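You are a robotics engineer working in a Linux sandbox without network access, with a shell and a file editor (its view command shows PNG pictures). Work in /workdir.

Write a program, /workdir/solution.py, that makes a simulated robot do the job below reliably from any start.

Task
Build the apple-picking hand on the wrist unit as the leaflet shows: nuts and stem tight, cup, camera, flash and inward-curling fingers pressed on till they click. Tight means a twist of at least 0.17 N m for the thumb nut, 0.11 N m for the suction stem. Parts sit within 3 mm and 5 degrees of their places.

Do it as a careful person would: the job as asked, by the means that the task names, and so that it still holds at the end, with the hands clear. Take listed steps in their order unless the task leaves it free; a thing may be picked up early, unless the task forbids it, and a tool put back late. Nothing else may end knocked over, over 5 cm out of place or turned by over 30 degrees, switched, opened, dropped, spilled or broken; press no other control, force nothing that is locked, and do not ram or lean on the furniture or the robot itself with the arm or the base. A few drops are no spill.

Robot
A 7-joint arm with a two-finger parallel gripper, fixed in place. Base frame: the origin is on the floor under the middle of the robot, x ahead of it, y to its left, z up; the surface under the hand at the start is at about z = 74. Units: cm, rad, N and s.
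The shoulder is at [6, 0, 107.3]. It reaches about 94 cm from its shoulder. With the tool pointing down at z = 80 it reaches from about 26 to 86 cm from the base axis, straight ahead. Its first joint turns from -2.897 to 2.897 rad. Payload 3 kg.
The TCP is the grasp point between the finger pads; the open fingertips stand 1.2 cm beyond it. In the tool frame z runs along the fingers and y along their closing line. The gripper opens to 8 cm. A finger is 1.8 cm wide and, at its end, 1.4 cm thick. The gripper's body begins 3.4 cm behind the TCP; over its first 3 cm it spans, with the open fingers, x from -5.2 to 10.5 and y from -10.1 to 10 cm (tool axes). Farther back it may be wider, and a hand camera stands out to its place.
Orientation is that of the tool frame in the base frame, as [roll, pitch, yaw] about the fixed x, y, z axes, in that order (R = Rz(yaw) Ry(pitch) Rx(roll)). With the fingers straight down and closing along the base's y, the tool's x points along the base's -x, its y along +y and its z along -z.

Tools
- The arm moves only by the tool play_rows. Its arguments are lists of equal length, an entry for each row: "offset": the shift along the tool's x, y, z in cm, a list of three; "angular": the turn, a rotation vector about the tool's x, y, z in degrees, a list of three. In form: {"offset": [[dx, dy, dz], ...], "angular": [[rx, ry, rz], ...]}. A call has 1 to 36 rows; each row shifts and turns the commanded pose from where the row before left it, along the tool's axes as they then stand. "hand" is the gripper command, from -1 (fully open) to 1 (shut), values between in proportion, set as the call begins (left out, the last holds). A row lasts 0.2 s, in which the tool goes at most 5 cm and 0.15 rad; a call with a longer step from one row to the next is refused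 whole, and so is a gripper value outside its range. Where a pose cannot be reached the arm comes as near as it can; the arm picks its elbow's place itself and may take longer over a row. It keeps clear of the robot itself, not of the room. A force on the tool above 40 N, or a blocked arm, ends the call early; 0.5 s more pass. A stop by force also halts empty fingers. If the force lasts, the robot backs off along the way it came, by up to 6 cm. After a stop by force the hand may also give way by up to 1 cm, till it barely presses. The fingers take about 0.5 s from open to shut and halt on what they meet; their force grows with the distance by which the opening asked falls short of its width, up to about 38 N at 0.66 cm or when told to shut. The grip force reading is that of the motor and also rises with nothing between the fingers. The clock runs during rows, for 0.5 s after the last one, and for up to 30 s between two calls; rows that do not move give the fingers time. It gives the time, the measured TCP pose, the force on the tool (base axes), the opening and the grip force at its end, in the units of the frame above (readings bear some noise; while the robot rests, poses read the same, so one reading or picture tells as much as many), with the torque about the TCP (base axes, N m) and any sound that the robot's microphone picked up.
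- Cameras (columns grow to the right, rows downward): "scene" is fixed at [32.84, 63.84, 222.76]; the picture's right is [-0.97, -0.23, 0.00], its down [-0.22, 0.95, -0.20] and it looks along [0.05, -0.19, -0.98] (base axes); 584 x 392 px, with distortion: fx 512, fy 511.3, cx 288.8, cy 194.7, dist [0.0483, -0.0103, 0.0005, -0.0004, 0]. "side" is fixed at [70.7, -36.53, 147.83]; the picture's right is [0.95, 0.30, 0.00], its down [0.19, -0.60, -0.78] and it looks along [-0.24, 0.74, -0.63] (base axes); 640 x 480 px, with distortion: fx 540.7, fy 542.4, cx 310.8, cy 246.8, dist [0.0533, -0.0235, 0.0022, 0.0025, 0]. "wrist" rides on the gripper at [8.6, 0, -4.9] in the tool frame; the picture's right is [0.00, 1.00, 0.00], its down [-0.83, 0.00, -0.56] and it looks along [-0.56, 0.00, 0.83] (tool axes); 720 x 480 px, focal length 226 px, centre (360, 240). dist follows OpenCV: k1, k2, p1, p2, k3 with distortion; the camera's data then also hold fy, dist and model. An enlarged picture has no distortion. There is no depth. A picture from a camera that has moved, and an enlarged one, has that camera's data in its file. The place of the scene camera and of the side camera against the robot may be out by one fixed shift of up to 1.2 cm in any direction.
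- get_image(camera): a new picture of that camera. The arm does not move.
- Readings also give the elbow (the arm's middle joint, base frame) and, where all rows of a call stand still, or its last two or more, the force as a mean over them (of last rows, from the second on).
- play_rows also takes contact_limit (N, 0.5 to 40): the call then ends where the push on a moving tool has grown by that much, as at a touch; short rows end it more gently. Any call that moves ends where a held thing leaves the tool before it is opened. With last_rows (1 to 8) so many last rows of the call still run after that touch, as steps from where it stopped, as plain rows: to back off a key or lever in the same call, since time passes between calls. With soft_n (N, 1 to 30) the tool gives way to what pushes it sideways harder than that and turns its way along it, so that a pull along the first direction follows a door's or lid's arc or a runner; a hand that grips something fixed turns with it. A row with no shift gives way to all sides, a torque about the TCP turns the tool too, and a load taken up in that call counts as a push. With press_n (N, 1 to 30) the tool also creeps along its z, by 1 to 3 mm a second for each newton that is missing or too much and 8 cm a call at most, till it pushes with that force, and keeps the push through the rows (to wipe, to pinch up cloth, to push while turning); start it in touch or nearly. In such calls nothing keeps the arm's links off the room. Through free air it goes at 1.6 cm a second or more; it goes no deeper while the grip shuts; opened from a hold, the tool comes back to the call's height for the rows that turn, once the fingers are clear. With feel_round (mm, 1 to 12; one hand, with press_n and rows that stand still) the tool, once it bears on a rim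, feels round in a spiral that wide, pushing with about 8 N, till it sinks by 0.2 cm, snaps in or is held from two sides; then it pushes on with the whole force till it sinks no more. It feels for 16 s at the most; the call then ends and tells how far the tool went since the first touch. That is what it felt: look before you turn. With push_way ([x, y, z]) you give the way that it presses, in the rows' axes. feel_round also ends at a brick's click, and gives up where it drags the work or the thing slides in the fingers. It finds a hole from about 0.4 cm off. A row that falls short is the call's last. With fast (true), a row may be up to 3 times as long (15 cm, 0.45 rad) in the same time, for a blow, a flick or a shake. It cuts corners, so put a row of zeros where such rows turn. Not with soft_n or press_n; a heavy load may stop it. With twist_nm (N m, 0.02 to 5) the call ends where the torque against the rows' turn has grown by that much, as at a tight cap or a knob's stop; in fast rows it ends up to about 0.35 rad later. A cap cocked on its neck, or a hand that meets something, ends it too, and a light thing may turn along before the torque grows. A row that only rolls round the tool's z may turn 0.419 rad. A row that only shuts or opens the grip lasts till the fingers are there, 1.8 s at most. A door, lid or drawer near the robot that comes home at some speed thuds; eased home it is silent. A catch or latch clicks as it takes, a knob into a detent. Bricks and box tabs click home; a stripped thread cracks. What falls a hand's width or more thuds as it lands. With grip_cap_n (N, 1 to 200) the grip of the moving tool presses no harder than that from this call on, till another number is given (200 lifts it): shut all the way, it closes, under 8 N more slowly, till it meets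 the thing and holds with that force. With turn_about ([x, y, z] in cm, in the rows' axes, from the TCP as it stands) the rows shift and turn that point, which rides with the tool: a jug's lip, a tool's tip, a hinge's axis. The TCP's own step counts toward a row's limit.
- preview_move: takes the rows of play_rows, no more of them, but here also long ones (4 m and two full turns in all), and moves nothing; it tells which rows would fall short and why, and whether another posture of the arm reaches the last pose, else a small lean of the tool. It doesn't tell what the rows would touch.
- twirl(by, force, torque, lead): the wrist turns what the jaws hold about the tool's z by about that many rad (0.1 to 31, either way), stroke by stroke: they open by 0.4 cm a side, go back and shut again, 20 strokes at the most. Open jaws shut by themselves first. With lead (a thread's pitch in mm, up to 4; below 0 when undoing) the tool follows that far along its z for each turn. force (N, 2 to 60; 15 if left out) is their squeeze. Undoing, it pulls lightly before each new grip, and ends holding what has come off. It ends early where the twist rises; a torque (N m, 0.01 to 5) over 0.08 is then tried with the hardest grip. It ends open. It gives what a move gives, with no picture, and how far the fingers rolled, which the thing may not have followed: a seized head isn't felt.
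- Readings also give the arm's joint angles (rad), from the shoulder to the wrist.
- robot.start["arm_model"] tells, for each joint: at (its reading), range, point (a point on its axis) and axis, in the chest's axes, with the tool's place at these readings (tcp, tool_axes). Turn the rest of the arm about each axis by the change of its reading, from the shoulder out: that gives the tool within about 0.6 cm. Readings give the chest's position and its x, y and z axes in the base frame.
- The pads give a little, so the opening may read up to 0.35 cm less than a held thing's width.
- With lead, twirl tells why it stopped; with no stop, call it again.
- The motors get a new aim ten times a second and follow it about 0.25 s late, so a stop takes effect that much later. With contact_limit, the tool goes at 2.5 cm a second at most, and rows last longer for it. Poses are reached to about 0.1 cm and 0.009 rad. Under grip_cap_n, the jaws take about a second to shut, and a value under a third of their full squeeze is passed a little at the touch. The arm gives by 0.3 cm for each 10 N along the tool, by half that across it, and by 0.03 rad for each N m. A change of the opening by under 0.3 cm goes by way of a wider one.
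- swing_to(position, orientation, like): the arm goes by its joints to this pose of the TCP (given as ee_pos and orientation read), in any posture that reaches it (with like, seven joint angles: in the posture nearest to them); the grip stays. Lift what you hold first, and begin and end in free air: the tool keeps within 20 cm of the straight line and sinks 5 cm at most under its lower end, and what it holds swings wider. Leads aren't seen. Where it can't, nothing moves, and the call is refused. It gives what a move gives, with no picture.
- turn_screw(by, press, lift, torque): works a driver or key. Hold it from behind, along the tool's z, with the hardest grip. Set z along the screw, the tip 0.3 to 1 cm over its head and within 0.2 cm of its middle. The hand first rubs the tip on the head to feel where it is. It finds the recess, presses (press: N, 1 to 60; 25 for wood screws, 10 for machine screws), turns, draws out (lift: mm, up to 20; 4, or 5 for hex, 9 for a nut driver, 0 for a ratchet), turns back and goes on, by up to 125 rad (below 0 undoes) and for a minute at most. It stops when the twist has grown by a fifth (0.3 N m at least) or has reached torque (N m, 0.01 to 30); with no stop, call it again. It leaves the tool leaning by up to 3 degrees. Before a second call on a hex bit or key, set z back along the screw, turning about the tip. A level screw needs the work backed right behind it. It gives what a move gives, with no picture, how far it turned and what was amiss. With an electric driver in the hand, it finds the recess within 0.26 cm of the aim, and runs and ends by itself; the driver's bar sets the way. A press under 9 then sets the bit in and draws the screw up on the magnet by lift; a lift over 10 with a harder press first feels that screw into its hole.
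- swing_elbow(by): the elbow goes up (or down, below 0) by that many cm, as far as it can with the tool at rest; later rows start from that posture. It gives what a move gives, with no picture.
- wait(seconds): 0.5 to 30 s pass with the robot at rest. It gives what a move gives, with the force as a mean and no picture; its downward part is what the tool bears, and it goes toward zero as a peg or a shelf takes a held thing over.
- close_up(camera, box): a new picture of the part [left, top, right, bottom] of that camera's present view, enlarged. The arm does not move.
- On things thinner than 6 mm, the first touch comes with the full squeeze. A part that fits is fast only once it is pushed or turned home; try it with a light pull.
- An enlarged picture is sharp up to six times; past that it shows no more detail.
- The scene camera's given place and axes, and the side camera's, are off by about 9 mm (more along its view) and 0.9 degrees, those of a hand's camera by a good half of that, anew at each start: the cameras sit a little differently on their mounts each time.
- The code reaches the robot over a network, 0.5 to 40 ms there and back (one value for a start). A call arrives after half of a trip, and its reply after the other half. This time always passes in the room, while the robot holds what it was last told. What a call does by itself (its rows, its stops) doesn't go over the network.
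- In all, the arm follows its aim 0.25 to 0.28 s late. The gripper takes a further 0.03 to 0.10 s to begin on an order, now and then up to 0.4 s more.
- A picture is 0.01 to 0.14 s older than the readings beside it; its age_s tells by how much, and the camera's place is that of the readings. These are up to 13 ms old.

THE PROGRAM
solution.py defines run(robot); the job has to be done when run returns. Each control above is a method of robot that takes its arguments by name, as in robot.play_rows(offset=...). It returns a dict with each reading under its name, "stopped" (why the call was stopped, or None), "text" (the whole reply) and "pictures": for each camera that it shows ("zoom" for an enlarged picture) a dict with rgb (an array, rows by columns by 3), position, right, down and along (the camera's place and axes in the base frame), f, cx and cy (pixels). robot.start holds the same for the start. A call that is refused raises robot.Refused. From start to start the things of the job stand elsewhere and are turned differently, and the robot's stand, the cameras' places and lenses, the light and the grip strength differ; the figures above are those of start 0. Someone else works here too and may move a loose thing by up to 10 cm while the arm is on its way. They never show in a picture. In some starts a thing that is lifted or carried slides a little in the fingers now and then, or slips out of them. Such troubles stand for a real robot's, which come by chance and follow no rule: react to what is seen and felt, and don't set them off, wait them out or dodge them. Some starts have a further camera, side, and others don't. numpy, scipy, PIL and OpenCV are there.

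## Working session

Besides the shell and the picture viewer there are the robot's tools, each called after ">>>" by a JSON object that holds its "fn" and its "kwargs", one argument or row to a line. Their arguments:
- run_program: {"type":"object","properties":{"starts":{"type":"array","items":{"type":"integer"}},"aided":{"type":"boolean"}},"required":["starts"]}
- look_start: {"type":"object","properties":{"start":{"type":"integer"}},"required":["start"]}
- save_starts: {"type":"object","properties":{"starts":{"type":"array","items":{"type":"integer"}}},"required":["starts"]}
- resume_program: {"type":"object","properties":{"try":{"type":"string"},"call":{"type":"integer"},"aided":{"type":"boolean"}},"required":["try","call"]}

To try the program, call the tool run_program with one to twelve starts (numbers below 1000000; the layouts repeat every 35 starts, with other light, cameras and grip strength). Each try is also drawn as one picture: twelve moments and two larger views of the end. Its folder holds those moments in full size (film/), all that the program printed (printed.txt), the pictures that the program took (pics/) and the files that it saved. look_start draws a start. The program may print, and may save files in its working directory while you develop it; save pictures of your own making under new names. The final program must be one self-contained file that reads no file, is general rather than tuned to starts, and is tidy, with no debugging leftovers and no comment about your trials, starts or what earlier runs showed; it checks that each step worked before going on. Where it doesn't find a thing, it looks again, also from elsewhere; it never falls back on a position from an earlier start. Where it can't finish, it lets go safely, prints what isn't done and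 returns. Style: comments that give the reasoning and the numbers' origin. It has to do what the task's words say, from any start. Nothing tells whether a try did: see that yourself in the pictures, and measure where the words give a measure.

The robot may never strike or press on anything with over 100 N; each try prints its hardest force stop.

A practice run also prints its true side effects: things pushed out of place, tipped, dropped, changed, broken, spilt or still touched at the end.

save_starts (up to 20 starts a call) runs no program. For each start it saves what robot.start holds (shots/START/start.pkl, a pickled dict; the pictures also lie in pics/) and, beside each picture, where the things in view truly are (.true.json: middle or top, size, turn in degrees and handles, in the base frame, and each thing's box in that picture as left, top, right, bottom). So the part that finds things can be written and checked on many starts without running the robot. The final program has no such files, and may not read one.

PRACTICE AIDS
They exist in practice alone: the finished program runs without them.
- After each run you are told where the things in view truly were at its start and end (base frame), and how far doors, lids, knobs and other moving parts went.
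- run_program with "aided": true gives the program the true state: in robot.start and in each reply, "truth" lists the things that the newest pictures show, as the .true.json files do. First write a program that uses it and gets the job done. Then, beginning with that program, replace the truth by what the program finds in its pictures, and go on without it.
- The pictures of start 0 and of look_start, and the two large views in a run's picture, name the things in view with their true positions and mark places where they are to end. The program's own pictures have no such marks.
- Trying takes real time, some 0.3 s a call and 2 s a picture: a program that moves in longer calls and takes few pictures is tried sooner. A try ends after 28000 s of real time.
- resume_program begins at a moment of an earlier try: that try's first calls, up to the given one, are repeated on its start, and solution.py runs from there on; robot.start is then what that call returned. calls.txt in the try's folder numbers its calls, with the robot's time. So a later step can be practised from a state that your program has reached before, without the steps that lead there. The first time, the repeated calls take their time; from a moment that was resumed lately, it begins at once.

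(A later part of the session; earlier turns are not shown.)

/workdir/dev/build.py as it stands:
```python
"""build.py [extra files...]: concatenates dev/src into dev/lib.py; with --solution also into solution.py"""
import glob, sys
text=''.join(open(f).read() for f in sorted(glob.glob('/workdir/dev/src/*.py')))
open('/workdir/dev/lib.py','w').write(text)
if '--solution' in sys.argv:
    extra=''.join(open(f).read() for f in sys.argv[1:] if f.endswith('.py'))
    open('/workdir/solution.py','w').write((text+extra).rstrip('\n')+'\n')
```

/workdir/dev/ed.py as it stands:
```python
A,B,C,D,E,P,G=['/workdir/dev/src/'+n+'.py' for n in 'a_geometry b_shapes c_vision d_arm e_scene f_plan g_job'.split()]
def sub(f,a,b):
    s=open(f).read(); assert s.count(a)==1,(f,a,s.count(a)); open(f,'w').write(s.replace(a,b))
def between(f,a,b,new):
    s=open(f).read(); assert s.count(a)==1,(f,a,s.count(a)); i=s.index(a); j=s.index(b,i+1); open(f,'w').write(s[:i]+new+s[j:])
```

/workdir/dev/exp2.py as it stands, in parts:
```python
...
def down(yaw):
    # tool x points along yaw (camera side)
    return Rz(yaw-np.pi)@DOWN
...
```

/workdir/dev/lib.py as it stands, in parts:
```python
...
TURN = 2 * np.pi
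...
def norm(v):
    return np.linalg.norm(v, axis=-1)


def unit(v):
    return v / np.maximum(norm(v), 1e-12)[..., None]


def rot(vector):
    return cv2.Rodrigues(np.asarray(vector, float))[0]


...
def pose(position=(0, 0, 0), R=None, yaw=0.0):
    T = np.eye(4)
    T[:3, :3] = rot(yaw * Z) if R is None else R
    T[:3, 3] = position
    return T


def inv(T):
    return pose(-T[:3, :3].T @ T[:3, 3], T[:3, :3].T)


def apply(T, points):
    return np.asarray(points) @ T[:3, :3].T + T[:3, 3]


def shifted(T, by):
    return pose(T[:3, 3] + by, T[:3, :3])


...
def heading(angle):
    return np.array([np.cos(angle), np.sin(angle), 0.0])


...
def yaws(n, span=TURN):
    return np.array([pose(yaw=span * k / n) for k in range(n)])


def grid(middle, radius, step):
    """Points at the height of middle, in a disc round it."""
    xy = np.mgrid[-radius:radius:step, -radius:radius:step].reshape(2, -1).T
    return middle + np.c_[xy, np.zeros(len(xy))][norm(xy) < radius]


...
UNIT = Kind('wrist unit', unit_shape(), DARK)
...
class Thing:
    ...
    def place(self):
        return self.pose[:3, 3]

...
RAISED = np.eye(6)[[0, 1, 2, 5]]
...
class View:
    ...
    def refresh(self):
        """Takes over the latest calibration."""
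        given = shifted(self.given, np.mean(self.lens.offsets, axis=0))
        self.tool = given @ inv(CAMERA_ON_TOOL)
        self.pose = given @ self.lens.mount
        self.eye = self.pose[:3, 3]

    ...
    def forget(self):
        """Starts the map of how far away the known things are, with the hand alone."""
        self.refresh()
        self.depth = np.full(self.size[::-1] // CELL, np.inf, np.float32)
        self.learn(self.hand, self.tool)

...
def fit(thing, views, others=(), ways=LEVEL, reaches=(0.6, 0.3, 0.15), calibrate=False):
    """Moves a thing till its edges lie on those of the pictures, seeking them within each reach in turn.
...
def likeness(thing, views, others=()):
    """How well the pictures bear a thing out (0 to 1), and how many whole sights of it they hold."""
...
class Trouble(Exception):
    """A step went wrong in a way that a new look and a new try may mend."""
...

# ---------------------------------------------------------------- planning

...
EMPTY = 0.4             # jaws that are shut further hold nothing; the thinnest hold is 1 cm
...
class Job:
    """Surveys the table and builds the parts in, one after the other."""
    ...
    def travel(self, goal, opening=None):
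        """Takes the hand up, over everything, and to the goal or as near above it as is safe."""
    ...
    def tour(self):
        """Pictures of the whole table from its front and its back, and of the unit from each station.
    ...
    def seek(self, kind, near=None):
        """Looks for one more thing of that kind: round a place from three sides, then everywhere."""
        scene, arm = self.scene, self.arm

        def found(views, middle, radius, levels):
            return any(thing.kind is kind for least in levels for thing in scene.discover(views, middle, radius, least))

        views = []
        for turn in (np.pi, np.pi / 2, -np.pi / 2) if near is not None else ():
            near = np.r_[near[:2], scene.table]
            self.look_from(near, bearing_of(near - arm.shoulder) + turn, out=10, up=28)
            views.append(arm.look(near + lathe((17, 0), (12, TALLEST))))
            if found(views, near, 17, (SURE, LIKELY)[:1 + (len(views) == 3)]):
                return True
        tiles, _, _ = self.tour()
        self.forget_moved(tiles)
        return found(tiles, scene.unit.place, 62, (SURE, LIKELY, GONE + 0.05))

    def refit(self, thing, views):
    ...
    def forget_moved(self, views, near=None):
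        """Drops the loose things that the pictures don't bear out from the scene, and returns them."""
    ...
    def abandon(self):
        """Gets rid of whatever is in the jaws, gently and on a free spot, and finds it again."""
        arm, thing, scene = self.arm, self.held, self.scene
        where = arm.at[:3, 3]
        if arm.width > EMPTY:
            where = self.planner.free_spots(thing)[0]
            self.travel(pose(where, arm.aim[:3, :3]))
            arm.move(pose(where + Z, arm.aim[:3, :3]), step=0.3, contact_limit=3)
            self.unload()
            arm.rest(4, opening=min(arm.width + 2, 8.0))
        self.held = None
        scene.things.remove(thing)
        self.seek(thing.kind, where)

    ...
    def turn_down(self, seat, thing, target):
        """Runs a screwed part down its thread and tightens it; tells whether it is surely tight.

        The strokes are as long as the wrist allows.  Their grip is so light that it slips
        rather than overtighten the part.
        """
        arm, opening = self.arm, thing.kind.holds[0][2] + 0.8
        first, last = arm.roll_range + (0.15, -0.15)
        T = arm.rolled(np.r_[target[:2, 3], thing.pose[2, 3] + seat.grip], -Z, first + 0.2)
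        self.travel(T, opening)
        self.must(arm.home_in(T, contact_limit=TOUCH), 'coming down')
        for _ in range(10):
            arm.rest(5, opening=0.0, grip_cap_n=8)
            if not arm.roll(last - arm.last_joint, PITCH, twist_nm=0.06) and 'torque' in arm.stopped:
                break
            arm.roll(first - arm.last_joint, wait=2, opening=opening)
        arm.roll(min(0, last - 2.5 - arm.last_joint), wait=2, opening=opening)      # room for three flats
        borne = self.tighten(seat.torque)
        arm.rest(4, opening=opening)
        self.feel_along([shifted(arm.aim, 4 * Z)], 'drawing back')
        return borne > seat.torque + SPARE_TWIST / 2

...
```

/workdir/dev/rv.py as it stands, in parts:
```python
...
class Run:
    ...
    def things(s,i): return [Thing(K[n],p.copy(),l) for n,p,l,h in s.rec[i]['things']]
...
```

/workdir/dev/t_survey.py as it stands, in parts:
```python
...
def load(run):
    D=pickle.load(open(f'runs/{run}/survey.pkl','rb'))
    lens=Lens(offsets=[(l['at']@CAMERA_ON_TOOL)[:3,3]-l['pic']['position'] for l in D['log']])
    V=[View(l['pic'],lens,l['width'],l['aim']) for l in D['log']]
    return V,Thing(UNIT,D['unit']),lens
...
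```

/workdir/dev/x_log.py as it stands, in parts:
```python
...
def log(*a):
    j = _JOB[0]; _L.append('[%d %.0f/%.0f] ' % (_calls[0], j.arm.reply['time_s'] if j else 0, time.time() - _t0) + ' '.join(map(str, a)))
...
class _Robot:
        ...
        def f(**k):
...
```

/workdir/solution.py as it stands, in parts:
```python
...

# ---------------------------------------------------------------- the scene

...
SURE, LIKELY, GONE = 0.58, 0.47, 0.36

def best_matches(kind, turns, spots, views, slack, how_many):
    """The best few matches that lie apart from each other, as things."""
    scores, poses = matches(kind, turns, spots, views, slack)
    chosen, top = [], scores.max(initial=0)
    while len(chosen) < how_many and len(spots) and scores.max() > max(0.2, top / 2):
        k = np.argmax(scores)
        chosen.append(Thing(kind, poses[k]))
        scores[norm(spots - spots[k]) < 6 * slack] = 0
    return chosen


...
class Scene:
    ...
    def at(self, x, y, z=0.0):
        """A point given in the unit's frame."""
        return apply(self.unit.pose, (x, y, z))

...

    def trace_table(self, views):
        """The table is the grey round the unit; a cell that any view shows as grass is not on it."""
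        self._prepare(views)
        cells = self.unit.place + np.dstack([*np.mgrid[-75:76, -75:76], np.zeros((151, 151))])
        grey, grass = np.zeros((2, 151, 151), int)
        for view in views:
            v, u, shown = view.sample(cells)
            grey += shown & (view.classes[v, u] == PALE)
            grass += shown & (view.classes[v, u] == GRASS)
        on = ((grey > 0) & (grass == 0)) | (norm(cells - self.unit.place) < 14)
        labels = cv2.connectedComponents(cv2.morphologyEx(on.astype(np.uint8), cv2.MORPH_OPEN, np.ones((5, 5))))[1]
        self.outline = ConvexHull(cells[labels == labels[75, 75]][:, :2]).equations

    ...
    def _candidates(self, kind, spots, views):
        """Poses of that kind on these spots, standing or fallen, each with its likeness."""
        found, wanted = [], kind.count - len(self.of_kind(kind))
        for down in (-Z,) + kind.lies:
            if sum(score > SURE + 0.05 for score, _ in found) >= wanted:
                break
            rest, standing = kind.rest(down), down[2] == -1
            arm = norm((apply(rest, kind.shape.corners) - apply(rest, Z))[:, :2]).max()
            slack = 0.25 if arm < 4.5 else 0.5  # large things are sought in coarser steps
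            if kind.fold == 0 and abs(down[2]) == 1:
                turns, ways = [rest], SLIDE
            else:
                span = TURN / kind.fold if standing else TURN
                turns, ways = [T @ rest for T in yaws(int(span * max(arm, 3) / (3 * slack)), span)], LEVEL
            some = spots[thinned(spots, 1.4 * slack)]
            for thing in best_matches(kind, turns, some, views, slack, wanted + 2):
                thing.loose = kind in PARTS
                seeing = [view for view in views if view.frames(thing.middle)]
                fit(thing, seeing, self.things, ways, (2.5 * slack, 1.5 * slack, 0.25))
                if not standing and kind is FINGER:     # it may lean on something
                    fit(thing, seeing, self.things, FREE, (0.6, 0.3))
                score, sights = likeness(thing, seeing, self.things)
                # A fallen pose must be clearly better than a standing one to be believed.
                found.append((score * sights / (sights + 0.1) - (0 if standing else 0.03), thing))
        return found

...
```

```bash
cd /workdir/dev && export OMP_NUM_THREADS=1 OPENBLAS_NUM_THREADS=1 && python3 - <<'E'
from ed import *
rummage=open(E).read()
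s=open('/workdir/solution.py').read()
old=s[s.index('# ---------------------------------------------------------------- the scene'):s.index('# ---------------------------------------------------------------- planning')]
open(E,'w').write(old.rstrip('\n')+rummage)
sub(E,'''    def trace_table(self, views):''','''    def calibrate(self, views):
        """Finds the unit's true place and the camera's true mount; tells whether most views then agree.

        Each view alone puts the unit somewhere else, by up to twice the mount's error.  The shift
        of the mount that explains this is the start for a fit of all edges in all views.
        """
        whole, lens, rows = self.unit, views[0].lens, []
        for view in views:
            view.forget()
            turn = pose(R=whole.pose[:3, :3])
            for seeming in best_matches(UNIT, [turn], grid(whole.place, 4, 0.3), [view], 0.3, 1):
                fit(seeming, [view], reaches=(0.5, 0.3))
                ray = seeming.middle - view.eye
                rate = (np.outer(ray / ray[2], Z) - np.eye(3)) @ view.pose[:3, :3]
                trust = likeness(seeming, [view])[0] ** 2
                rows += [trust * np.c_[np.eye(2), rate[:2], (seeming.place - whole.place)[:2]]]
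        rows = np.concatenate(rows + [0.02 * np.eye(5, 6)])
        x = np.linalg.lstsq(rows[:, :5], rows[:, 5], rcond=None)[0]
        whole.pose, lens.mount = shifted(whole.pose, np.r_[x[:2], 0]), lens.mount @ pose(x[2:])
        for view in views:
            view.refresh()
        fit(whole, views, (), RAISED, (0.8, 0.6, 0.5, 0.3, 0.2, 0.12, 0.08, 0.08), calibrate=True)
        return np.median([likeness(whole, [view])[0] for view in views]) > LIKELY

    def trace_table(self, views):''')
sub(E,'''            rest, standing = kind.rest(down), down[2] == -1
            arm = norm((apply(rest, kind.shape.corners) - apply(rest, Z))[:, :2]).max()
''','''            rest, standing = kind.rest(down), down[2] == -1
            rest = shifted(rest, -apply(rest, Z) * (1, 1, 0))   # the spot lies under the point 1 cm up its axis
            arm = norm(apply(rest, kind.shape.corners)[:, :2]).max()
''')
sub(E,"def best_matches(kind, turns, spots, views, slack, how_many):\n    \"\"\"The best few matches that lie apart from each other, as things.\"\"\"","def best_matches(kind, turns, spots, views, slack, how_many, apart_by=6):\n    \"\"\"The best few matches that lie some slacks apart from each other, as things.\"\"\"")
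sub(E,"< 6 * slack] = 0","< apart_by * slack] = 0")
sub(A,'''def grid(middle''','''def attitudes(step, fold):
    """All attitudes, about step apart, of a thing that looks the same in so many turns about its z."""
    n = int(2 * TURN / step ** 2)
    spins = yaws(int(TURN / fold / step) + 1, TURN / fold) if fold else [pose()]
    # The thing's axis runs over the sphere in a spiral that turns by the golden angle.
    return [pose(yaw=2.39996 * k) @ pose(R=rot(np.arccos(1 - (2 * k + 1) / n) * Y)) @ spin
            for k in range(n) for spin in spins]


def grid(middle''')
sub(G,'''        tiles, _, _ = self.tour()
        self.forget_moved(tiles)
        return found(tiles, scene.unit.place, 62, (SURE, LIKELY, GONE + 0.05))
''','''        tiles, close, _ = self.tour()
        self.forget_moved(tiles)
        return (found(tiles, scene.unit.place, 62, (SURE, LIKELY))
                or scene.rummage(kind, close[1:-1], scene.unit.place, 16)
                or near is not None and scene.rummage(kind, views, near, 17)
                or found(tiles, scene.unit.place, 62, (GONE + 0.05,)))
''')
sub(G,'''        where = arm.at[:3, 3]
        if arm.width > EMPTY:
''','''        back = thing.place - arm.at[:3, 3]      # a fall is noticed late, so it lies some way back
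        where = arm.at[:3, 3] + unit(back) * min(norm(back) / 2, 10)
        if arm.width > EMPTY:
''')
sub(G,"        for _ in range(10):\n            try:","        for _ in range(16):\n            try:")
E
python3 build.py; wc -l src/e_scene.py; python3 -c "
import lib
for k in lib.PARTS: s=0.35 if k.shape.radius<4 else 0.7; print(k.name,round(k.shape.radius,1),len(lib.attitudes(2.5*s/k.shape.radius,k.fold)))"; cd /workdir; git init -q 2>/dev/null; git add dev/src dev/*.py dev/*.sh >/dev/null 2>&1; git -c user.name=me -c user.email=me@x commit -qm "job layer, tighten, rummage" && echo committed
```

```text
212 src/e_scene.py
knuckle block 2.8 2540
thumb nut 1.7 49
suction cup 2.3 88
flash head 2.1 75
drive gear 2.0 65
suction stem 2.0 64
fruit camera 3.0 1628
three-armed cover 6.6 1432
curved finger 5.7 2772bash: git: command not found
```

```bash
cd /workdir/dev && export OMP_NUM_THREADS=1 OPENBLAS_NUM_THREADS=1 && python3 - <<'E'
from ed import *
between(G,"        if height > 0.25 and not (seat.click","        thing.loose = False",'''        if height > 0.25 and not (seat.click or seat.torque):
            raise Trouble(f'the {thing.kind.name} is not home')
        # What has clicked, or is on its thread, can't be taken off again without force.
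        if seat.torque and (height > 0.25 or not tight):
            self.doubts.append(f'A {thing.kind.name} could not be shown to be down and tight.')
''')
E
cat > x_drop.py <<'E'

# ---- practice only: lets go of chosen parts over the unit, to try the recovery
_DROPS = %s
_done = set()
def _truth(j, name):
    r = j.arm.robot.get_image(camera='scene'); t = r.get('truth', []); t = t['things'] if isinstance(t, dict) else t
    return ['%%s y%%s t%%s' %% (apply(inv(j.scene.unit.pose), x['centre']), x['yaw'], x['tilt']) for x in t if x['name'] == name]
def _carry(self, plan, f=Job.carry):
    key = min(_DROPS, key=lambda k: norm(np.array(k) - self.scene.unit.place[:2])); n = len(self.built)
    if n in _DROPS[key] and n not in _done and plan.seat:
        _done.add(n); rng = np.random.default_rng(int(key[0] * 10) + n); arm = self.arm
        goal = shifted(plan.put.part, rng.uniform(2, 8) * heading(rng.uniform(0, TURN)) + (self.scene.unit.place - plan.put.part[:3, 3]))
        self.travel(goal @ inv(self.in_hand)); arm.rest(4, opening=8.0); arm.rest(5, opening=0.0)
        log('DROPPED', plan.thing.kind.name, 'from', U(arm.at @ self.in_hand), 'to', _truth(self, plan.thing.kind.name))
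        raise Trouble('dropped on purpose')
    return f(self, plan)
Job.carry = _carry
def _step2(self, seat, f=Job.step):
    if not f(self, seat):
        log('GAVE UP', seat.kind.name); self.built.append((seat, self.scene.unit))
    return True
Job.step = _step2
def _seek(self, kind, near=None, f=Job.seek):
    self.fails = getattr(self, 'fails', {}); k = (kind.name, len(self.built))
    if self.fails.get(k, 0) >= 1: return False
    r = f(self, kind, near); self.fails[k] = self.fails.get(k, 0) + (not r); return r
Job.seek = _seek
E
python3 - <<'E'
from dbg import *
U=pickle.load(open('units.pkl','rb'))
print(type(U), [ (k, np.round(np.array(v)[:2,3] if np.ndim(v)==2 else v,1)) for k,v in (U.items() if isinstance(U,dict) else enumerate(U))][:20])
E
```

```text
<class 'dict'> [(0, array([44.4, 44.3])), (1, array([44.6, 37.4])), (2, array([47.5, 41.8])), (3, array([50.3, 44.4])), (4, array([68.7, -4.1])), (5, array([40.4, 48.3])), (6, array([43.1, 45.4])), (7, array([54.3, 33.4])), (8, array([51. , 29.8])), (9, array([48.2, 33.9])), (10, array([63. , -9.8])), (11, array([47.5, 33.7])), (12, array([52.5, 37.3])), (13, array([ 45.4, -44.7])), (14, array([45.1, 37.1])), (15, array([71.4, -3.5])), (16, array([54.5, 35.2])), (17, array([61.9, 40.8])), (18, array([51.7, 30.1])), (19, array([52.5, 45.4]))]
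```

```bash
cd /workdir && export OMP_NUM_THREADS=1 OPENBLAS_NUM_THREADS=1 && python3 - <<'E'
s=open('dev/x_drop.py').read()
open('/tmp/x_drop.py','w').write(s.replace('_DROPS = %s','_DROPS = '+repr({(50.3,44.4):(0,5,12),(63,-9.8):(1,8,13),(45.4,-44.7):(2,9,14),(71.4,-3.5):(3,6,10),(54.5,35.2):(4,7,11),(61.9,40.8):(2,9,12)})).replace('%%','%'))
E
python3 dev/build.py --solution dev/x_log.py /tmp/x_drop.py && python3 -c "import solution" && mkdir -p bak && cp -r dev/src bak/src_$(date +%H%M) && (nohup sh -c 'while true; do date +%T; top -b -n1 | sed -n "4p;8,14p" | grep -E "Mem|python"; sleep 300; done' > /tmp/top.log 2>&1 &)
```

```text
(no output)
```

>>> {"fn": "run_program", "kwargs": {
  "starts": [3,10,13,15,16,17],
  "aided": true
}}

```text
start 3: the program ran to its end; ended at 1617 s after 1046 calls; force stops 1, the hardest at 52 N; side effects: none; picture: runs/015_start3/film.png
truly, at the start (base frame, cm): drive gear middle [56.4, 60.0, 74.8], turned -154.0 degrees; knuckle block middle [7.8, 66.8, 75.9], turned -114.0 degrees; knuckle block middle [36.1, 37.1, 75.9], turned -35.0 degrees; knuckle block middle [38.8, 58.8, 75.9], turned -92.0 degrees; three-armed cover middle [45.3, 77.0, 75.1], turned 104.0 degrees; thumb nut middle [40.9, 32.0, 75.2], turned -163.0 degrees; thumb nut middle [84.7, 33.8, 75.2], turned 56.0 degrees; thumb nut middle [66.4, 20.0, 75.2], turned -82.0 degrees; suction stem middle [52.7, 65.0, 75.6], turned -85.0 degrees; suction cup middle [27.0, 52.9, 75.4], turned -151.0 degrees; fruit camera middle [62.0, 29.0, 75.6], turned 130.0 degrees; flash head middle [57.9, 52.9, 75.6], turned 93.0 degrees; curved finger middle [54.2, 36.7, 80.2], turned -83.0 degrees; curved finger middle [52.6, 17.1, 79.4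], turned -94.0 degrees; curved finger middle [47.7, 26.3, 79.4], turned 47.0 degrees
truly, at the end (base frame, cm): drive gear middle [51.7, 44.5, 80.6], turned -89.0 degrees; knuckle block middle [52.7, 40.8, 81.7], turned -75.0 degrees; knuckle block middle [54.4, 47.2, 81.7], turned 45.0 degrees; knuckle block middle [48.0, 45.5, 81.7], turned 165.0 degrees; three-armed cover middle [50.7, 43.6, 82.5], turned -45.0 degrees; thumb nut middle [53.8, 59.3, 75.2], turned -174.0 degrees; thumb nut middle [50.4, 49.2, 83.3], turned 102.0 degrees; thumb nut middle [56.3, 43.3, 83.3], turned -66.0 degrees; suction stem middle [51.6, 44.5, 85.3], turned -21.0 degrees; suction cup middle [51.6, 44.5, 87.4], turned 179.0 degrees; fruit camera middle [44.8, 51.4, 80.3], turned -45.0 degrees; flash head middle [58.5, 37.7, 80.2], turned 49.0 degrees; curved finger middle [47.2, 45.7, 87.6], turned 164.0 degrees; curved finger middle [52.9, 40.0, 87.6], turned -75.0 degrees; curved finger middle [54.9, 47.8, 87.6], turned 45.0 degrees
drive gear: dropped on purpose
thumb nut: dropped on purpose
thumb nut: stopped while reaching in: the arm falls short
thumb nut: stopped while reaching in: the arm falls short
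thumb nut: no thumb nut can be reached
thumb nut: no thumb nut can be reached
thumb nut: no thumb nut can be reached
thumb nut: no thumb nut can be reached
thumb nut: no thumb nut can be reached
thumb nut: no thumb nut can be reached
thumb nut: no thumb nut can be reached
thumb nut: no thumb nut can be reached
thumb nut: no thumb nut can be reached
thumb nut: no thumb nut can be reached
thumb nut: no thumb nut can be reached
thumb nut: no thumb nut can be reached
thumb nut: no thumb nut can be reached
thumb nut: no thumb nut can be reached
thumb nut: no thumb nut can be reached
thumb nut: no thumb nut can be reached
suction stem: stopped while reaching in: the arm falls short
suction stem: stopped while reaching in: stopped in row 12: the force on the tool changed by as much as was asked; the commanded pose now lies on the row's line, as far along as the tool got
curved finger: dropped on purpose
curved finger: stopped while travelling: stopped in row 3: the held thing left the tool; the commanded pose is now the measured one
curved finger: stopped while travelling: stopped in row 3: the held thing left the tool; the commanded pose is now the measured one
The hand is built.
robot 1617 s, real 3554 s, cpu 637 s, 1046 calls, 164 pictures

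start 10: the program ran to its end; ended at 3282 s after 2057 calls; force stops 0; side effects: none; picture: runs/015_start10/film.png
truly, at the start (base frame, cm): drive gear middle [76.1, -18.0, 74.8], turned 50.0 degrees; knuckle block middle [60.9, -29.4, 75.9], turned -77.0 degrees; knuckle block middle [52.1, 18.0, 75.9], turned -104.0 degrees; knuckle block middle [76.7, -0.4, 75.9], turned -48.0 degrees; three-armed cover middle [75.7, 27.0, 75.1], turned -23.0 degrees; thumb nut middle [44.7, -10.5, 75.2], turned 159.0 degrees; thumb nut middle [64.1, -23.1, 75.2], turned -155.0 degrees; thumb nut middle [64.4, -40.9, 75.2], turned -134.0 degrees; suction stem middle [49.5, 24.9, 75.6], turned 118.0 degrees; suction cup middle [50.6, 10.7, 75.4], turned -176.0 degrees; fruit camera middle [54.4, -32.8, 75.6], turned 26.0 degrees; flash head middle [47.2, -26.0, 75.6], turned 94.0 degrees; curved finger middle [52.7, -45.2, 79.4], turned 28.0 degrees; curved finger middle [80.9, -44.1, 79.4], turned -112.0 degrees; curved finger middle [63.6, -49.4, 79.4], turned 129.0 degrees
truly, at the end (base frame, cm): drive gear middle [63.0, -10.0, 80.6], turned 65.0 degrees; knuckle block middle [66.8, -10.0, 81.7], turned 0.0 degrees; knuckle block middle [52.1, 18.0, 75.9], turned -104.0 degrees; knuckle block middle [73.8, 10.8, 75.0], turned 135.0 degrees; three-armed cover middle [61.7, -9.9, 82.5], turned -90.0 degrees; thumb nut middle [65.4, -5.8, 83.3], turned 126.0 degrees; thumb nut middle [65.4, -14.2, 83.3], turned 152.0 degrees; thumb nut middle [58.2, -10.0, 83.3], turned 166.0 degrees; suction stem middle [63.0, -10.0, 85.3], turned 83.0 degrees; suction cup middle [63.0, -10.0, 87.4], turned 154.0 degrees; fruit camera middle [63.0, -0.3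, 80.3], turned -90.0 degrees; flash head middle [63.0, -19.7, 80.2], turned 138.0 degrees; curved finger middle [67.6, -10.0, 87.6], turned 0.0 degrees; curved finger middle [54.1, -37.1, 79.4], turned 15.0 degrees; curved finger middle [63.6, -49.4, 79.4], turned 129.0 degrees
knuckle block: dropped on purpose
knuckle block: stopped while reaching in: stopped in row 1: the force on the tool changed by as much as was asked; the commanded pose now lies on the row's line, as far along as the tool got
knuckle block: stopped while reaching in: stopped in row 1: the force on the tool changed by as much as was asked; the commanded pose now lies on the row's line, as far along as the tool got
knuckle block: stopped while reaching in: stopped in row 1: the force on the tool changed by as much as was asked; the commanded pose now lies on the row's line, as far along as the tool got
suction stem: dropped on purpose
The hand is built.
robot 3282 s, real 5903 s, cpu 847 s, 2057 calls, 418 pictures

start 13: the program ran to its end; ended at 1429 s after 849 calls; force stops 0; side effects: none; picture: runs/015_start13/film.png
truly, at the start (base frame, cm): drive gear middle [80.1, -20.1, 74.8], turned 150.0 degrees; knuckle block middle [48.9, -57.4, 75.9], turned 63.0 degrees; knuckle block middle [63.4, -17.9, 75.9], turned 35.0 degrees; knuckle block middle [61.6, -0.7, 75.9], turned 33.0 degrees; three-armed cover middle [74.4, -32.8, 75.1], turned 40.0 degrees; thumb nut middle [37.9, -22.1, 75.2], turned -45.0 degrees; thumb nut middle [45.0, -61.0, 75.2], turned -161.0 degrees; thumb nut middle [36.4, -32.8, 75.2], turned -147.0 degrees; suction stem middle [55.3, -27.2, 75.6], turned 128.0 degrees; suction cup middle [59.3, -45.4, 75.4], turned 74.0 degrees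; fruit camera middle [53.1, -53.2, 75.6], turned 30.0 degrees; flash head middle [31.6, -42.8, 75.6], turned -137.0 degrees; curved finger middle [34.9, -39.7, 79.4], turned 48.0 degrees; curved finger middle [34.0, -80.2, 79.4], turned -109.0 degrees; curved finger middle [27.3, -53.3, 79.4], turned -2.0 degrees
truly, at the end (base frame, cm): drive gear middle [44.5, -44.5, 80.6], turned 105.0 degrees; knuckle block middle [47.2, -47.1, 81.7], turned -44.0 degrees; knuckle block middle [45.6, -40.8, 81.7], turned 74.0 degrees; knuckle block middle [40.8, -45.5, 81.7], turned -165.0 degrees; three-armed cover middle [44.2, -45.7, 82.5], turned -15.0 degrees; thumb nut middle [41.2, -41.1, 83.3], turned -104.0 degrees; thumb nut middle [49.2, -43.3, 83.3], turned -174.0 degrees; thumb nut middle [43.3, -49.2, 83.3], turned -146.0 degrees; suction stem middle [44.6, -44.5, 85.3], turned 98.0 degrees; suction cup middle [40.9, -33.4, 75.4], turned -105.0 degrees; fruit camera middle [51.4, -37.7, 80.3], turned 45.0 degrees; flash head middle [37.7, -51.4, 80.2], turned -134.0 degrees; curved finger middle [45.8, -40.1, 87.6], turned 74.0 degrees; curved finger middle [57.2, -53.4, 75.2], turned 136.0 degrees; curved finger middle [47.8, -47.7, 87.6], turned -44.0 degrees
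knuckle block: dropped on purpose
knuckle block: a flash head and a curved finger had to be found again
knuckle block: stopped while lifting: stopped in row 1: the force on the tool changed by as much as was asked; the commanded pose now lies on the row's line, as far along as the tool got
suction cup: dropped on purpose
suction cup: no suction cup can be reached
suction cup: no suction cup can be reached
suction cup: no suction cup can be reached
suction cup: no suction cup can be reached
suction cup: no suction cup can be reached
suction cup: no suction cup can be reached
suction cup: no suction cup can be reached
suction cup: no suction cup can be reached
suction cup: no suction cup can be reached
suction cup: no suction cup can be reached
suction cup: no suction cup can be reached
suction cup: no suction cup can be reached
suction cup: no suction cup can be reached
suction cup: no suction cup can be reached
suction cup: no suction cup can be reached
curved finger: dropped on purpose
curved finger: the curved finger has shifted
curved finger: the jaws did not close on the curved finger
curved finger: the jaws did not close on the curved finger
curved finger: the jaws did not close on the curved finger
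curved finger: the jaws did not close on the curved finger
curved finger: the jaws did not close on the curved finger
curved finger: the jaws did not close on the curved finger
curved finger: the jaws did not close on the curved finger
curved finger: the jaws did not close on the curved finger
curved finger: the jaws did not close on the curved finger
curved finger: no curved finger can be reached
curved finger: no curved finger can be reached
curved finger: no curved finger can be reached
curved finger: no curved finger can be reached
curved finger: no curved finger can be reached
The hand is built.
robot 1429 s, real 3061 s, cpu 660 s, 849 calls, 141 pictures

start 15: the program ran to its end; ended at 2391 s after 1531 calls; force stops 0; side effects: none; picture: runs/015_start15/film.png
truly, at the start (base frame, cm): drive gear middle [66.4, 10.2, 74.8], turned -6.0 degrees; knuckle block middle [52.3, 14.4, 75.9], turned 129.0 degrees; knuckle block middle [90.2, -7.4, 75.9], turned -67.0 degrees; knuckle block middle [59.4, 35.7, 75.9], turned 48.0 degrees; three-armed cover middle [87.0, 12.8, 75.1], turned 85.0 degrees; thumb nut middle [54.5, -32.7, 75.2], turned 168.0 degrees; thumb nut middle [68.9, -37.8, 75.2], turned 148.0 degrees; thumb nut middle [90.8, -19.5, 75.2], turned 35.0 degrees; suction stem middle [72.5, 7.9, 75.6], turned -134.0 degrees; suction cup middle [67.8, 17.4, 75.4], turned 151.0 degrees; fruit camera middle [60.4, 2.5, 75.6], turned 1.0 degrees; flash head middle [58.4, -20.8, 75.6], turned 73.0 degrees; curved finger middle [85.2, -0.8, 79.4], turned -84.0 degrees; curved finger middle [68.5, -24.6, 79.4], turned -124.0 degrees; curved finger middle [64.1, -17.2, 79.4], turned 13.0 degrees
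truly, at the end (base frame, cm): drive gear middle [73.0, -5.0, 80.6], turned -74.0 degrees; knuckle block middle [76.6, -5.0, 81.7], turned 0.0 degrees; knuckle block middle [90.2, -7.4, 75.9], turned -67.0 degrees; knuckle block middle [71.2, -1.9, 81.7], turned 119.0 degrees; three-armed cover middle [71.8, -5.0, 82.5], turned -90.0 degrees; thumb nut middle [54.5, -32.7, 75.2], turned 168.0 degrees; thumb nut middle [68.9, -37.8, 75.2], turned 148.0 degrees; thumb nut middle [75.4, -9.2, 83.3], turned 57.0 degrees; suction stem middle [73.0, -5.0, 85.3], turned -9.0 degrees; suction cup middle [73.0, -5.0, 87.4], turned 136.0 degrees; fruit camera middle [88.9, -25.4, 75.3], turned -143.0 degrees; flash head middle [73.0, -14.7, 80.2], turned 118.0 degrees; curved finger middle [77.4, -5.0, 87.6], turned 0.0 degrees; curved finger middle [58.0, -46.0, 79.4], turned 0.0 degrees; curved finger middle [70.8, -1.2, 87.6], turned 119.0 degrees
 tool changed by as much as was asked; the commanded pose now lies on the row's line, as far along as the tool got
thumb nut: stopped while lifting: stopped in row 1: the force on the tool changed by as much as was asked; the commanded pose now lies on the row's line, as far along as the tool got
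thumb nut: stopped while lifting: stopped in row 1: the force on the tool changed by as much as was asked; the commanded pose now lies on the row's line, as far along as the tool got
thumb nut: stopped while lifting: stopped in row 1: the force on the tool changed by as much as was asked; the commanded pose now lies on the row's line, as far along as the tool got
thumb nut: stopped while lifting: stopped in row 1: the force on the tool changed by as much as was asked; the commanded pose now lies on the row's line, as far along as the tool got
thumb nut: stopped while lifting: stopped in row 1: the force on the tool changed by as much as was asked; the commanded pose now lies on the row's line, as far along as the tool got
thumb nut: stopped while lifting: stopped in row 1: the force on the tool changed by as much as was asked; the commanded pose now lies on the row's line, as far along as the tool got
thumb nut: stopped while lifting: stopped in row 1: the force on the tool changed by as much as was asked; the commanded pose now lies on the row's line, as far along as the tool got
fruit camera: dropped on purpose
fruit camera: no fruit camera can be reached
fruit camera: no fruit camera can be reached
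fruit camera: no fruit camera can be reached
fruit camera: no fruit camera can be reached
fruit camera: no fruit camera can be reached
fruit camera: no fruit camera can be reached
fruit camera: no fruit camera can be reached
fruit camera: no fruit camera can be reached
fruit camera: no fruit camera can be reached
fruit camera: no fruit camera can be reached
fruit camera: no fruit camera can be reached
fruit camera: no fruit camera can be reached
fruit camera: no fruit camera can be reached
fruit camera: no fruit camera can be reached
fruit camera: no fruit camera can be reached
curved finger: stopped while rising: stopped in row 2: the held thing left the tool; the commanded pose is now the measured one
curved finger: stopped while travelling: stopped in row 2: the held thing left the tool; the commanded pose is now the measured one
curved finger: a curved finger had to be found again
The hand is built.
robot 2391 s, real 5431 s, cpu 1624 s, 1531 calls, 317 pictures

start 16: the program ran to its end; ended at 1161 s after 639 calls; force stops 0; side effects: none; picture: runs/015_start16/film.png
truly, at the start (base frame, cm): drive gear middle [43.0, 61.7, 74.8], turned 100.0 degrees; knuckle block middle [35.9, 64.4, 75.9], turned 39.0 degrees; knuckle block middle [39.0, 39.0, 75.9], turned -123.0 degrees; knuckle block middle [30.1, 37.3, 75.9], turned -137.0 degrees; three-armed cover middle [53.0, 55.1, 75.1], turned 156.0 degrees; thumb nut middle [63.0, 13.2, 75.2], turned 119.0 degrees; thumb nut middle [92.3, 5.7, 75.2], turned -157.0 degrees; thumb nut middle [69.1, -2.3, 75.2], turned 145.0 degrees; suction stem middle [36.1, 25.6, 75.6], turned 169.0 degrees; suction cup middle [28.3, 52.6, 75.4], turned 174.0 degrees; fruit camera middle [67.4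, 42.4, 75.6], turned -52.0 degrees; flash head middle [71.9, 5.4, 75.6], turned -163.0 degrees; curved finger middle [84.8, 6.3, 79.4], turned 18.0 degrees; curved finger middle [67.6, 28.1, 79.4], turned -50.0 degrees; curved finger middle [77.5, 22.7, 80.6], turned -56.0 degrees
truly, at the end (base frame, cm): drive gear middle [55.2, 33.9, 80.6], turned 72.0 degrees; knuckle block middle [56.1, 30.4, 81.7], turned -75.0 degrees; knuckle block middle [57.9, 36.7, 81.7], turned 45.0 degrees; knuckle block middle [51.6, 34.9, 81.7], turned 166.0 degrees; three-armed cover middle [35.0, 36.3, 75.1], turned -12.0 degrees; thumb nut middle [59.8, 32.7, 83.3], turned 135.0 degrees; thumb nut middle [54.9, 36.7, 81.6], turned 120.0 degrees; thumb nut middle [53.9, 38.6, 83.3], turned -168.0 degrees; suction stem middle [55.2, 33.9, 85.3], turned 153.0 degrees; suction cup middle [55.2, 33.9, 87.4], turned 145.0 degrees; fruit camera middle [48.3, 40.8, 80.3], turned -45.0 degrees; flash head middle [63.4, 44.7, 75.6], turned -40.0 degrees; curved finger middle [56.3, 29.6, 87.6], turned -76.0 degrees; curved finger middle [58.4, 37.2, 87.6], turned 45.0 degrees; curved finger middle [50.8, 35.1, 87.6], turned 166.0 degrees; peg board middle [78.2, 20.7, 75.1], turned -40.0 degrees
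three-armed cover: dropped on purpose
three-armed cover: no three-armed cover can be reached
three-armed cover: no three-armed cover can be reached
three-armed cover: no three-armed cover can be reached
three-armed cover: no three-armed cover can be reached
three-armed cover: no three-armed cover can be reached
three-armed cover: no three-armed cover can be reached
three-armed cover: no three-armed cover can be reached
three-armed cover: no three-armed cover can be reached
three-armed cover: no three-armed cover can be reached
three-armed cover: no three-armed cover can be reached
three-armed cover: no three-armed cover can be reached
three-armed cover: no three-armed cover can be reached
three-armed cover: no three-armed cover can be reached
three-armed cover: no three-armed cover can be reached
three-armed cover: no three-armed cover can be reached
thumb nut: dropped on purpose
thumb nut: no thumb nut can be reached
thumb nut: no thumb nut can be reached
thumb nut: no thumb nut can be reached
thumb nut: no thumb nut can be reached
thumb nut: no thumb nut can be reached
thumb nut: no thumb nut can be reached
thumb nut: no thumb nut can be reached
thumb nut: no thumb nut can be reached
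thumb nut: no thumb nut can be reached
thumb nut: no thumb nut can be reached
thumb nut: no thumb nut can be reached
thumb nut: no thumb nut can be reached
thumb nut: no thumb nut can be reached
thumb nut: no thumb nut can be reached
fruit camera: stopped while lifting: stopped in row 1: the held thing left the tool; the commanded pose is now the measured one
flash head: dropped on purpose
flash head: no flash head can be reached
flash head: no flash head can be reached
flash head: no flash head can be reached
flash head: no flash head can be reached
flash head: no flash head can be reached
flash head: no flash head can be reached
flash head: no flash head can be reached
flash head: no flash head can be reached
flash head: no flash head can be reached
flash head: no flash head can be reached
flash head: no flash head can be reached
flash head: no flash head can be reached
flash head: no flash head can be reached
flash head: no flash head can be reached
flash head: no flash head can be reached
The hand is built.
robot 1161 s, real 4644 s, cpu 2419 s, 639 calls, 148 pictures

start 17: the program ran to its end; ended at 3856 s after 2090 calls; force stops 0; side effects: none; picture: runs/015_start17/film.png
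truly, at the start (base frame, cm): drive gear middle [34.6, 55.7, 74.8], turned 137.0 degrees; knuckle block middle [61.5, 60.0, 75.9], turned -49.0 degrees; knuckle block middle [52.5, 49.9, 75.9], turned -84.0 degrees; knuckle block middle [45.1, 44.5, 75.9], turned 36.0 degrees; three-armed cover middle [34.7, 69.4, 75.1], turned -41.0 degrees; thumb nut middle [64.4, 29.5, 75.2], turned -42.0 degrees; thumb nut middle [75.4, 15.4, 75.2], turned -145.0 degrees; thumb nut middle [72.5, 5.6, 75.2], turned 37.0 degrees; suction stem middle [56.0, 62.1, 75.6], turned -101.0 degrees; suction cup middle [43.9, 52.2, 75.4], turned 68.0 degrees; fruit camera middle [45.6, 36.5, 75.6], turned -128.0 degrees; flash head middle [65.3, 21.3, 75.6], turned 174.0 degrees; curved finger middle [78.8, 6.1, 79.4], turned -71.0 degrees; curved finger middle [70.2, 52.2, 79.4], turned 88.0 degrees; curved finger middle [93.3, 14.1, 79.4], turned 170.0 degrees
truly, at the end (base frame, cm): drive gear middle [62.2, 41.0, 80.6], turned 103.0 degrees; knuckle block middle [17.4, 66.0, 75.9], turned -121.0 degrees; knuckle block middle [27.4, 51.7, 75.0], turned -165.0 degrees; knuckle block middle [64.8, 43.6, 81.7], turned 45.0 degrees; three-armed cover middle [61.4, 40.1, 82.5], turned -45.0 degrees; thumb nut middle [66.9, 39.8, 83.3], turned -56.0 degrees; thumb nut middle [61.0, 45.6, 83.3], turned -163.0 degrees; thumb nut middle [58.8, 37.6, 83.3], turned 24.0 degrees; suction stem middle [62.2, 41.0, 85.3], turned 144.0 degrees; suction cup middle [50.4, 33.1, 75.5], turned -86.0 degrees; fruit camera middle [55.4, 47.9, 80.3], turned 135.0 degrees; flash head middle [69.1, 34.1, 80.2], turned -141.0 degrees; curved finger middle [65.4, 44.2, 87.6], turned 45.0 degrees; curved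 finger middle [74.3, 51.0, 75.4], turned 22.0 degrees; curved finger middle [75.2, 9.9, 79.4], turned 20.0 degrees
drive gear: a drive gear had to be found again
knuckle block: dropped on purpose
suction cup: dropped on purpose
suction cup: no suction cup can be reached
suction cup: no suction cup can be reached
suction cup: no suction cup can be reached
suction cup: no suction cup can be reached
suction cup: no suction cup can be reached
suction cup: no suction cup can be reached
suction cup: no suction cup can be reached
suction cup: no suction cup can be reached
suction cup: no suction cup can be reached
suction cup: no suction cup can be reached
suction cup: no suction cup can be reached
suction cup: no suction cup can be reached
suction cup: no suction cup can be reached
suction cup: no suction cup can be reached
suction cup: no suction cup can be reached
curved finger: dropped on purpose
curved finger: stopped while reaching in: the arm falls short
The hand is built.
robot 3856 s, real 7077 s, cpu 1529 s, 2090 calls, 428 pictures
```

```bash
cd /workdir; pkill -f 'top -b'; grep -c python /tmp/top.log; grep Mem /tmp/top.log | sort -k8 -n | tail -1; for r in 3 10 13 15 16 17; do echo "== $r"; grep -h -E 'DROPPED|GAVE UP|rummage' runs/015_start$r/log.txt | sed 's/  */ /g' | cut -c1-260; done; grep -h tighten runs/015_start*/log.txt | awk '{printf "%.2f ", $4}'
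```

```text
48
MiB Mem :   3987.3 total,   1856.8 free,   1997.8 used,    355.9 buff/cache     
== 3
[41 92/714] DROPPED drive gear from [-3.27 3.14 12.59] y120.0 t0.2 to ['[-0.51 3.74 7.26] y-114.0 t156']
[73 131/815] rummage drive gear True [-0.91 3.75 6.56] y19.4 t25.3 0.61/5.8 0.61/5.8 0.34/5.1 0.34/5.0 0.32/4.0 0.37/5.5 0.37/5.6 0.60/5.7 0.57/5.6 0.61/5.7 (12s)
[239 410/1243] DROPPED thumb nut from [-3.91 6.01 12.41] y164.7 t0.3 to ['[-8.85 11.95 1.16] y-174.0 t90', '[31.03 15.75 1.16] y56.0 t0', '[27.84 -6.94 1.16] y-82.0 t0']
[682 1019/2592] GAVE UP thumb nut
[849 1300/3013] DROPPED curved finger from [ 1.15 5.92 12.64] y89.7 t0.2 to ['[ 6.7 13.92 0.96] y134.0 t91', '[ 20.13 -18.75 5.36] y-94.0 t0', '[ 10.16 -15.71 5.36] y47.0 t0']
== 10
[67 126/811] DROPPED knuckle block from [-4.91 5.44 12.58] y90.2 t0.0 to ['[19.41 -2.15 1.91] y-77.0 t0', '[-27.99 -10.94 1.91] y-104.0 t0', '[-6.38 18.35 1.01] y-121.0 t90']
[418 688/1660] GAVE UP knuckle block
[786 1238/2451] GAVE UP knuckle block
[1173 1837/3575] DROPPED suction stem from [ 3.34 -1.57 12.32] y120.4 t0.2 to ['[ 22.11 -12.66 1.21] y-87.0 t89']
[1704 2705/4980] GAVE UP curved finger
[2056 3279/5901] GAVE UP curved finger
== 13
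[87 158/617] DROPPED knuckle block from [ 2.13 -4.33 12.47] y-149.9 t0.2 to ['[0.02 3.77 7.73] y-45.0 t0', '[ 3.55 -8.54 1.93] y-137.0 t0', '[-43.06 -18.91 1.93] y33.0 t0']
[603 984/2024] DROPPED suction cup from [-3.79 -6.35 12.54] y135.3 t0.2 to ['[ -5.29 -10.44 1.43] y-105.0 t180']
[606 987/2212] GAVE UP suction cup
[742 1212/2553] DROPPED curved finger from [-1.45 6.59 20.41] y-29.9 t0.1 to ['[-4.02 -2.24 13.63] y74.0 t0', '[-2.66 15.22 1.23] y136.0 t87', '[-0.05 4.54 13.63] y-44.0 t0']
[847 1395/3035] GAVE UP curved finger
== 15
[98 212/1033] GAVE UP knuckle block
[526 799/2017] GAVE UP thumb nut
[752 1118/2519] GAVE UP thumb nut
[977 1432/3037] GAVE UP thumb nut
[1076 1590/3274] DROPPED fruit camera from [ 1.93 1.75 16.24] y-0.2 t0.2 to ['[20.4 15.91 1.28] y-143.0 t90']
[1108 1631/4241] GAVE UP fruit camera
[1530 2387/5428] GAVE UP curved finger
== 16
[142 262/1042] DROPPED three-armed cover from [-1.06 -2.47 12.54] y30.0 t0.6 to ['[-15.91 -12.6 1.08] y-12.0 t180']
[175 316/2020] rummage three-armed cover False False 0.20/1.8 0.21/2.3 0.25/2.7 0.19/3.3 0.25/3.0 0.17/1.8 0.18/2.9 0.20/2.1 0.22/3.0 0.21/3.9 (808s)
[175 316/2493] rummage three-armed cover True [-6.07 21.15 3.02] y-0.6 t55.0 0.43/2.7 0.33/2.0 0.48/1.2 0.28/2.3 0.51/3.0 0.36/1.3 0.53/3.0 0.48/2.8 0.41/2.1 0.46/2.3 (393s)
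[175 316/2618] GAVE UP three-armed cover
[354 660/3100] DROPPED thumb nut from [-1.97 1.76 12.58] y165.0 t0.1 to ['[4.17 2.39 9.28] y135.0 t0', '[-2.12 1.76 7.58] y120.0 t26', '[-4.17 2.39 9.28] y-168.0 t0']
[387 717/3268] rummage thumb nut True [-1.63 2.08 6.48] y-120.6 t25.5 0.73/4.5 0.74/4.6 0.73/4.6 0.73/4.5 0.43/3.8 0.37/4.5 0.43/4.0 0.39/4.2 0.43/4.6 0.45/4.6 (23s)
[387 717/3866] GAVE UP thumb nut
[561 1015/4257] DROPPED flash head from [-0.48 6.23 14.09] y-165.2 t0.1 to ['[-1.77 13.42 1.58] y-40.0 t180']
[563 1019/4436] GAVE UP flash head
== 17
[149 262/830] DROPPED knuckle block from [-3.53 -3.87 12.33] y-149.8 t0.1 to ['[-49.36 -14.01 1.94] y-121.0 t0', '[ 1.54 -21.4 1.04] y-96.0 t90', '[0. 3.63 7.74] y44.0 t0']
[502 775/1640] GAVE UP knuckle block
[874 1313/2421] GAVE UP knuckle block
[1298 1950/3578] DROPPED suction cup from [-2.95 -7.5 12.4 ] y119.9 t0.0 to ['[ -2.77 -13.97 1.54] y-86.0 t180']
[1300 1951/3749] GAVE UP suction cup
[1367 2069/3891] DROPPED curved finger from [ 0.24 7.24 12.47] y89.9 t0.2 to ['[ 36.41 -13.01 5.44] y-71.0 t0', '[ 1.5 15.58 1.44] y22.0 t86', '[41.02 2.9 5.44] y170.0 t0']
[1746 2991/5462] GAVE UP curved finger
[2089 3853/7074] GAVE UP curved finger
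0.21 0.25 0.25 0.18 0.22 0.21 0.25 0.17 0.19 0.16 0.23 0.29 0.16 0.23 0.35 0.23 0.15 0.21 0.21 0.17 
```

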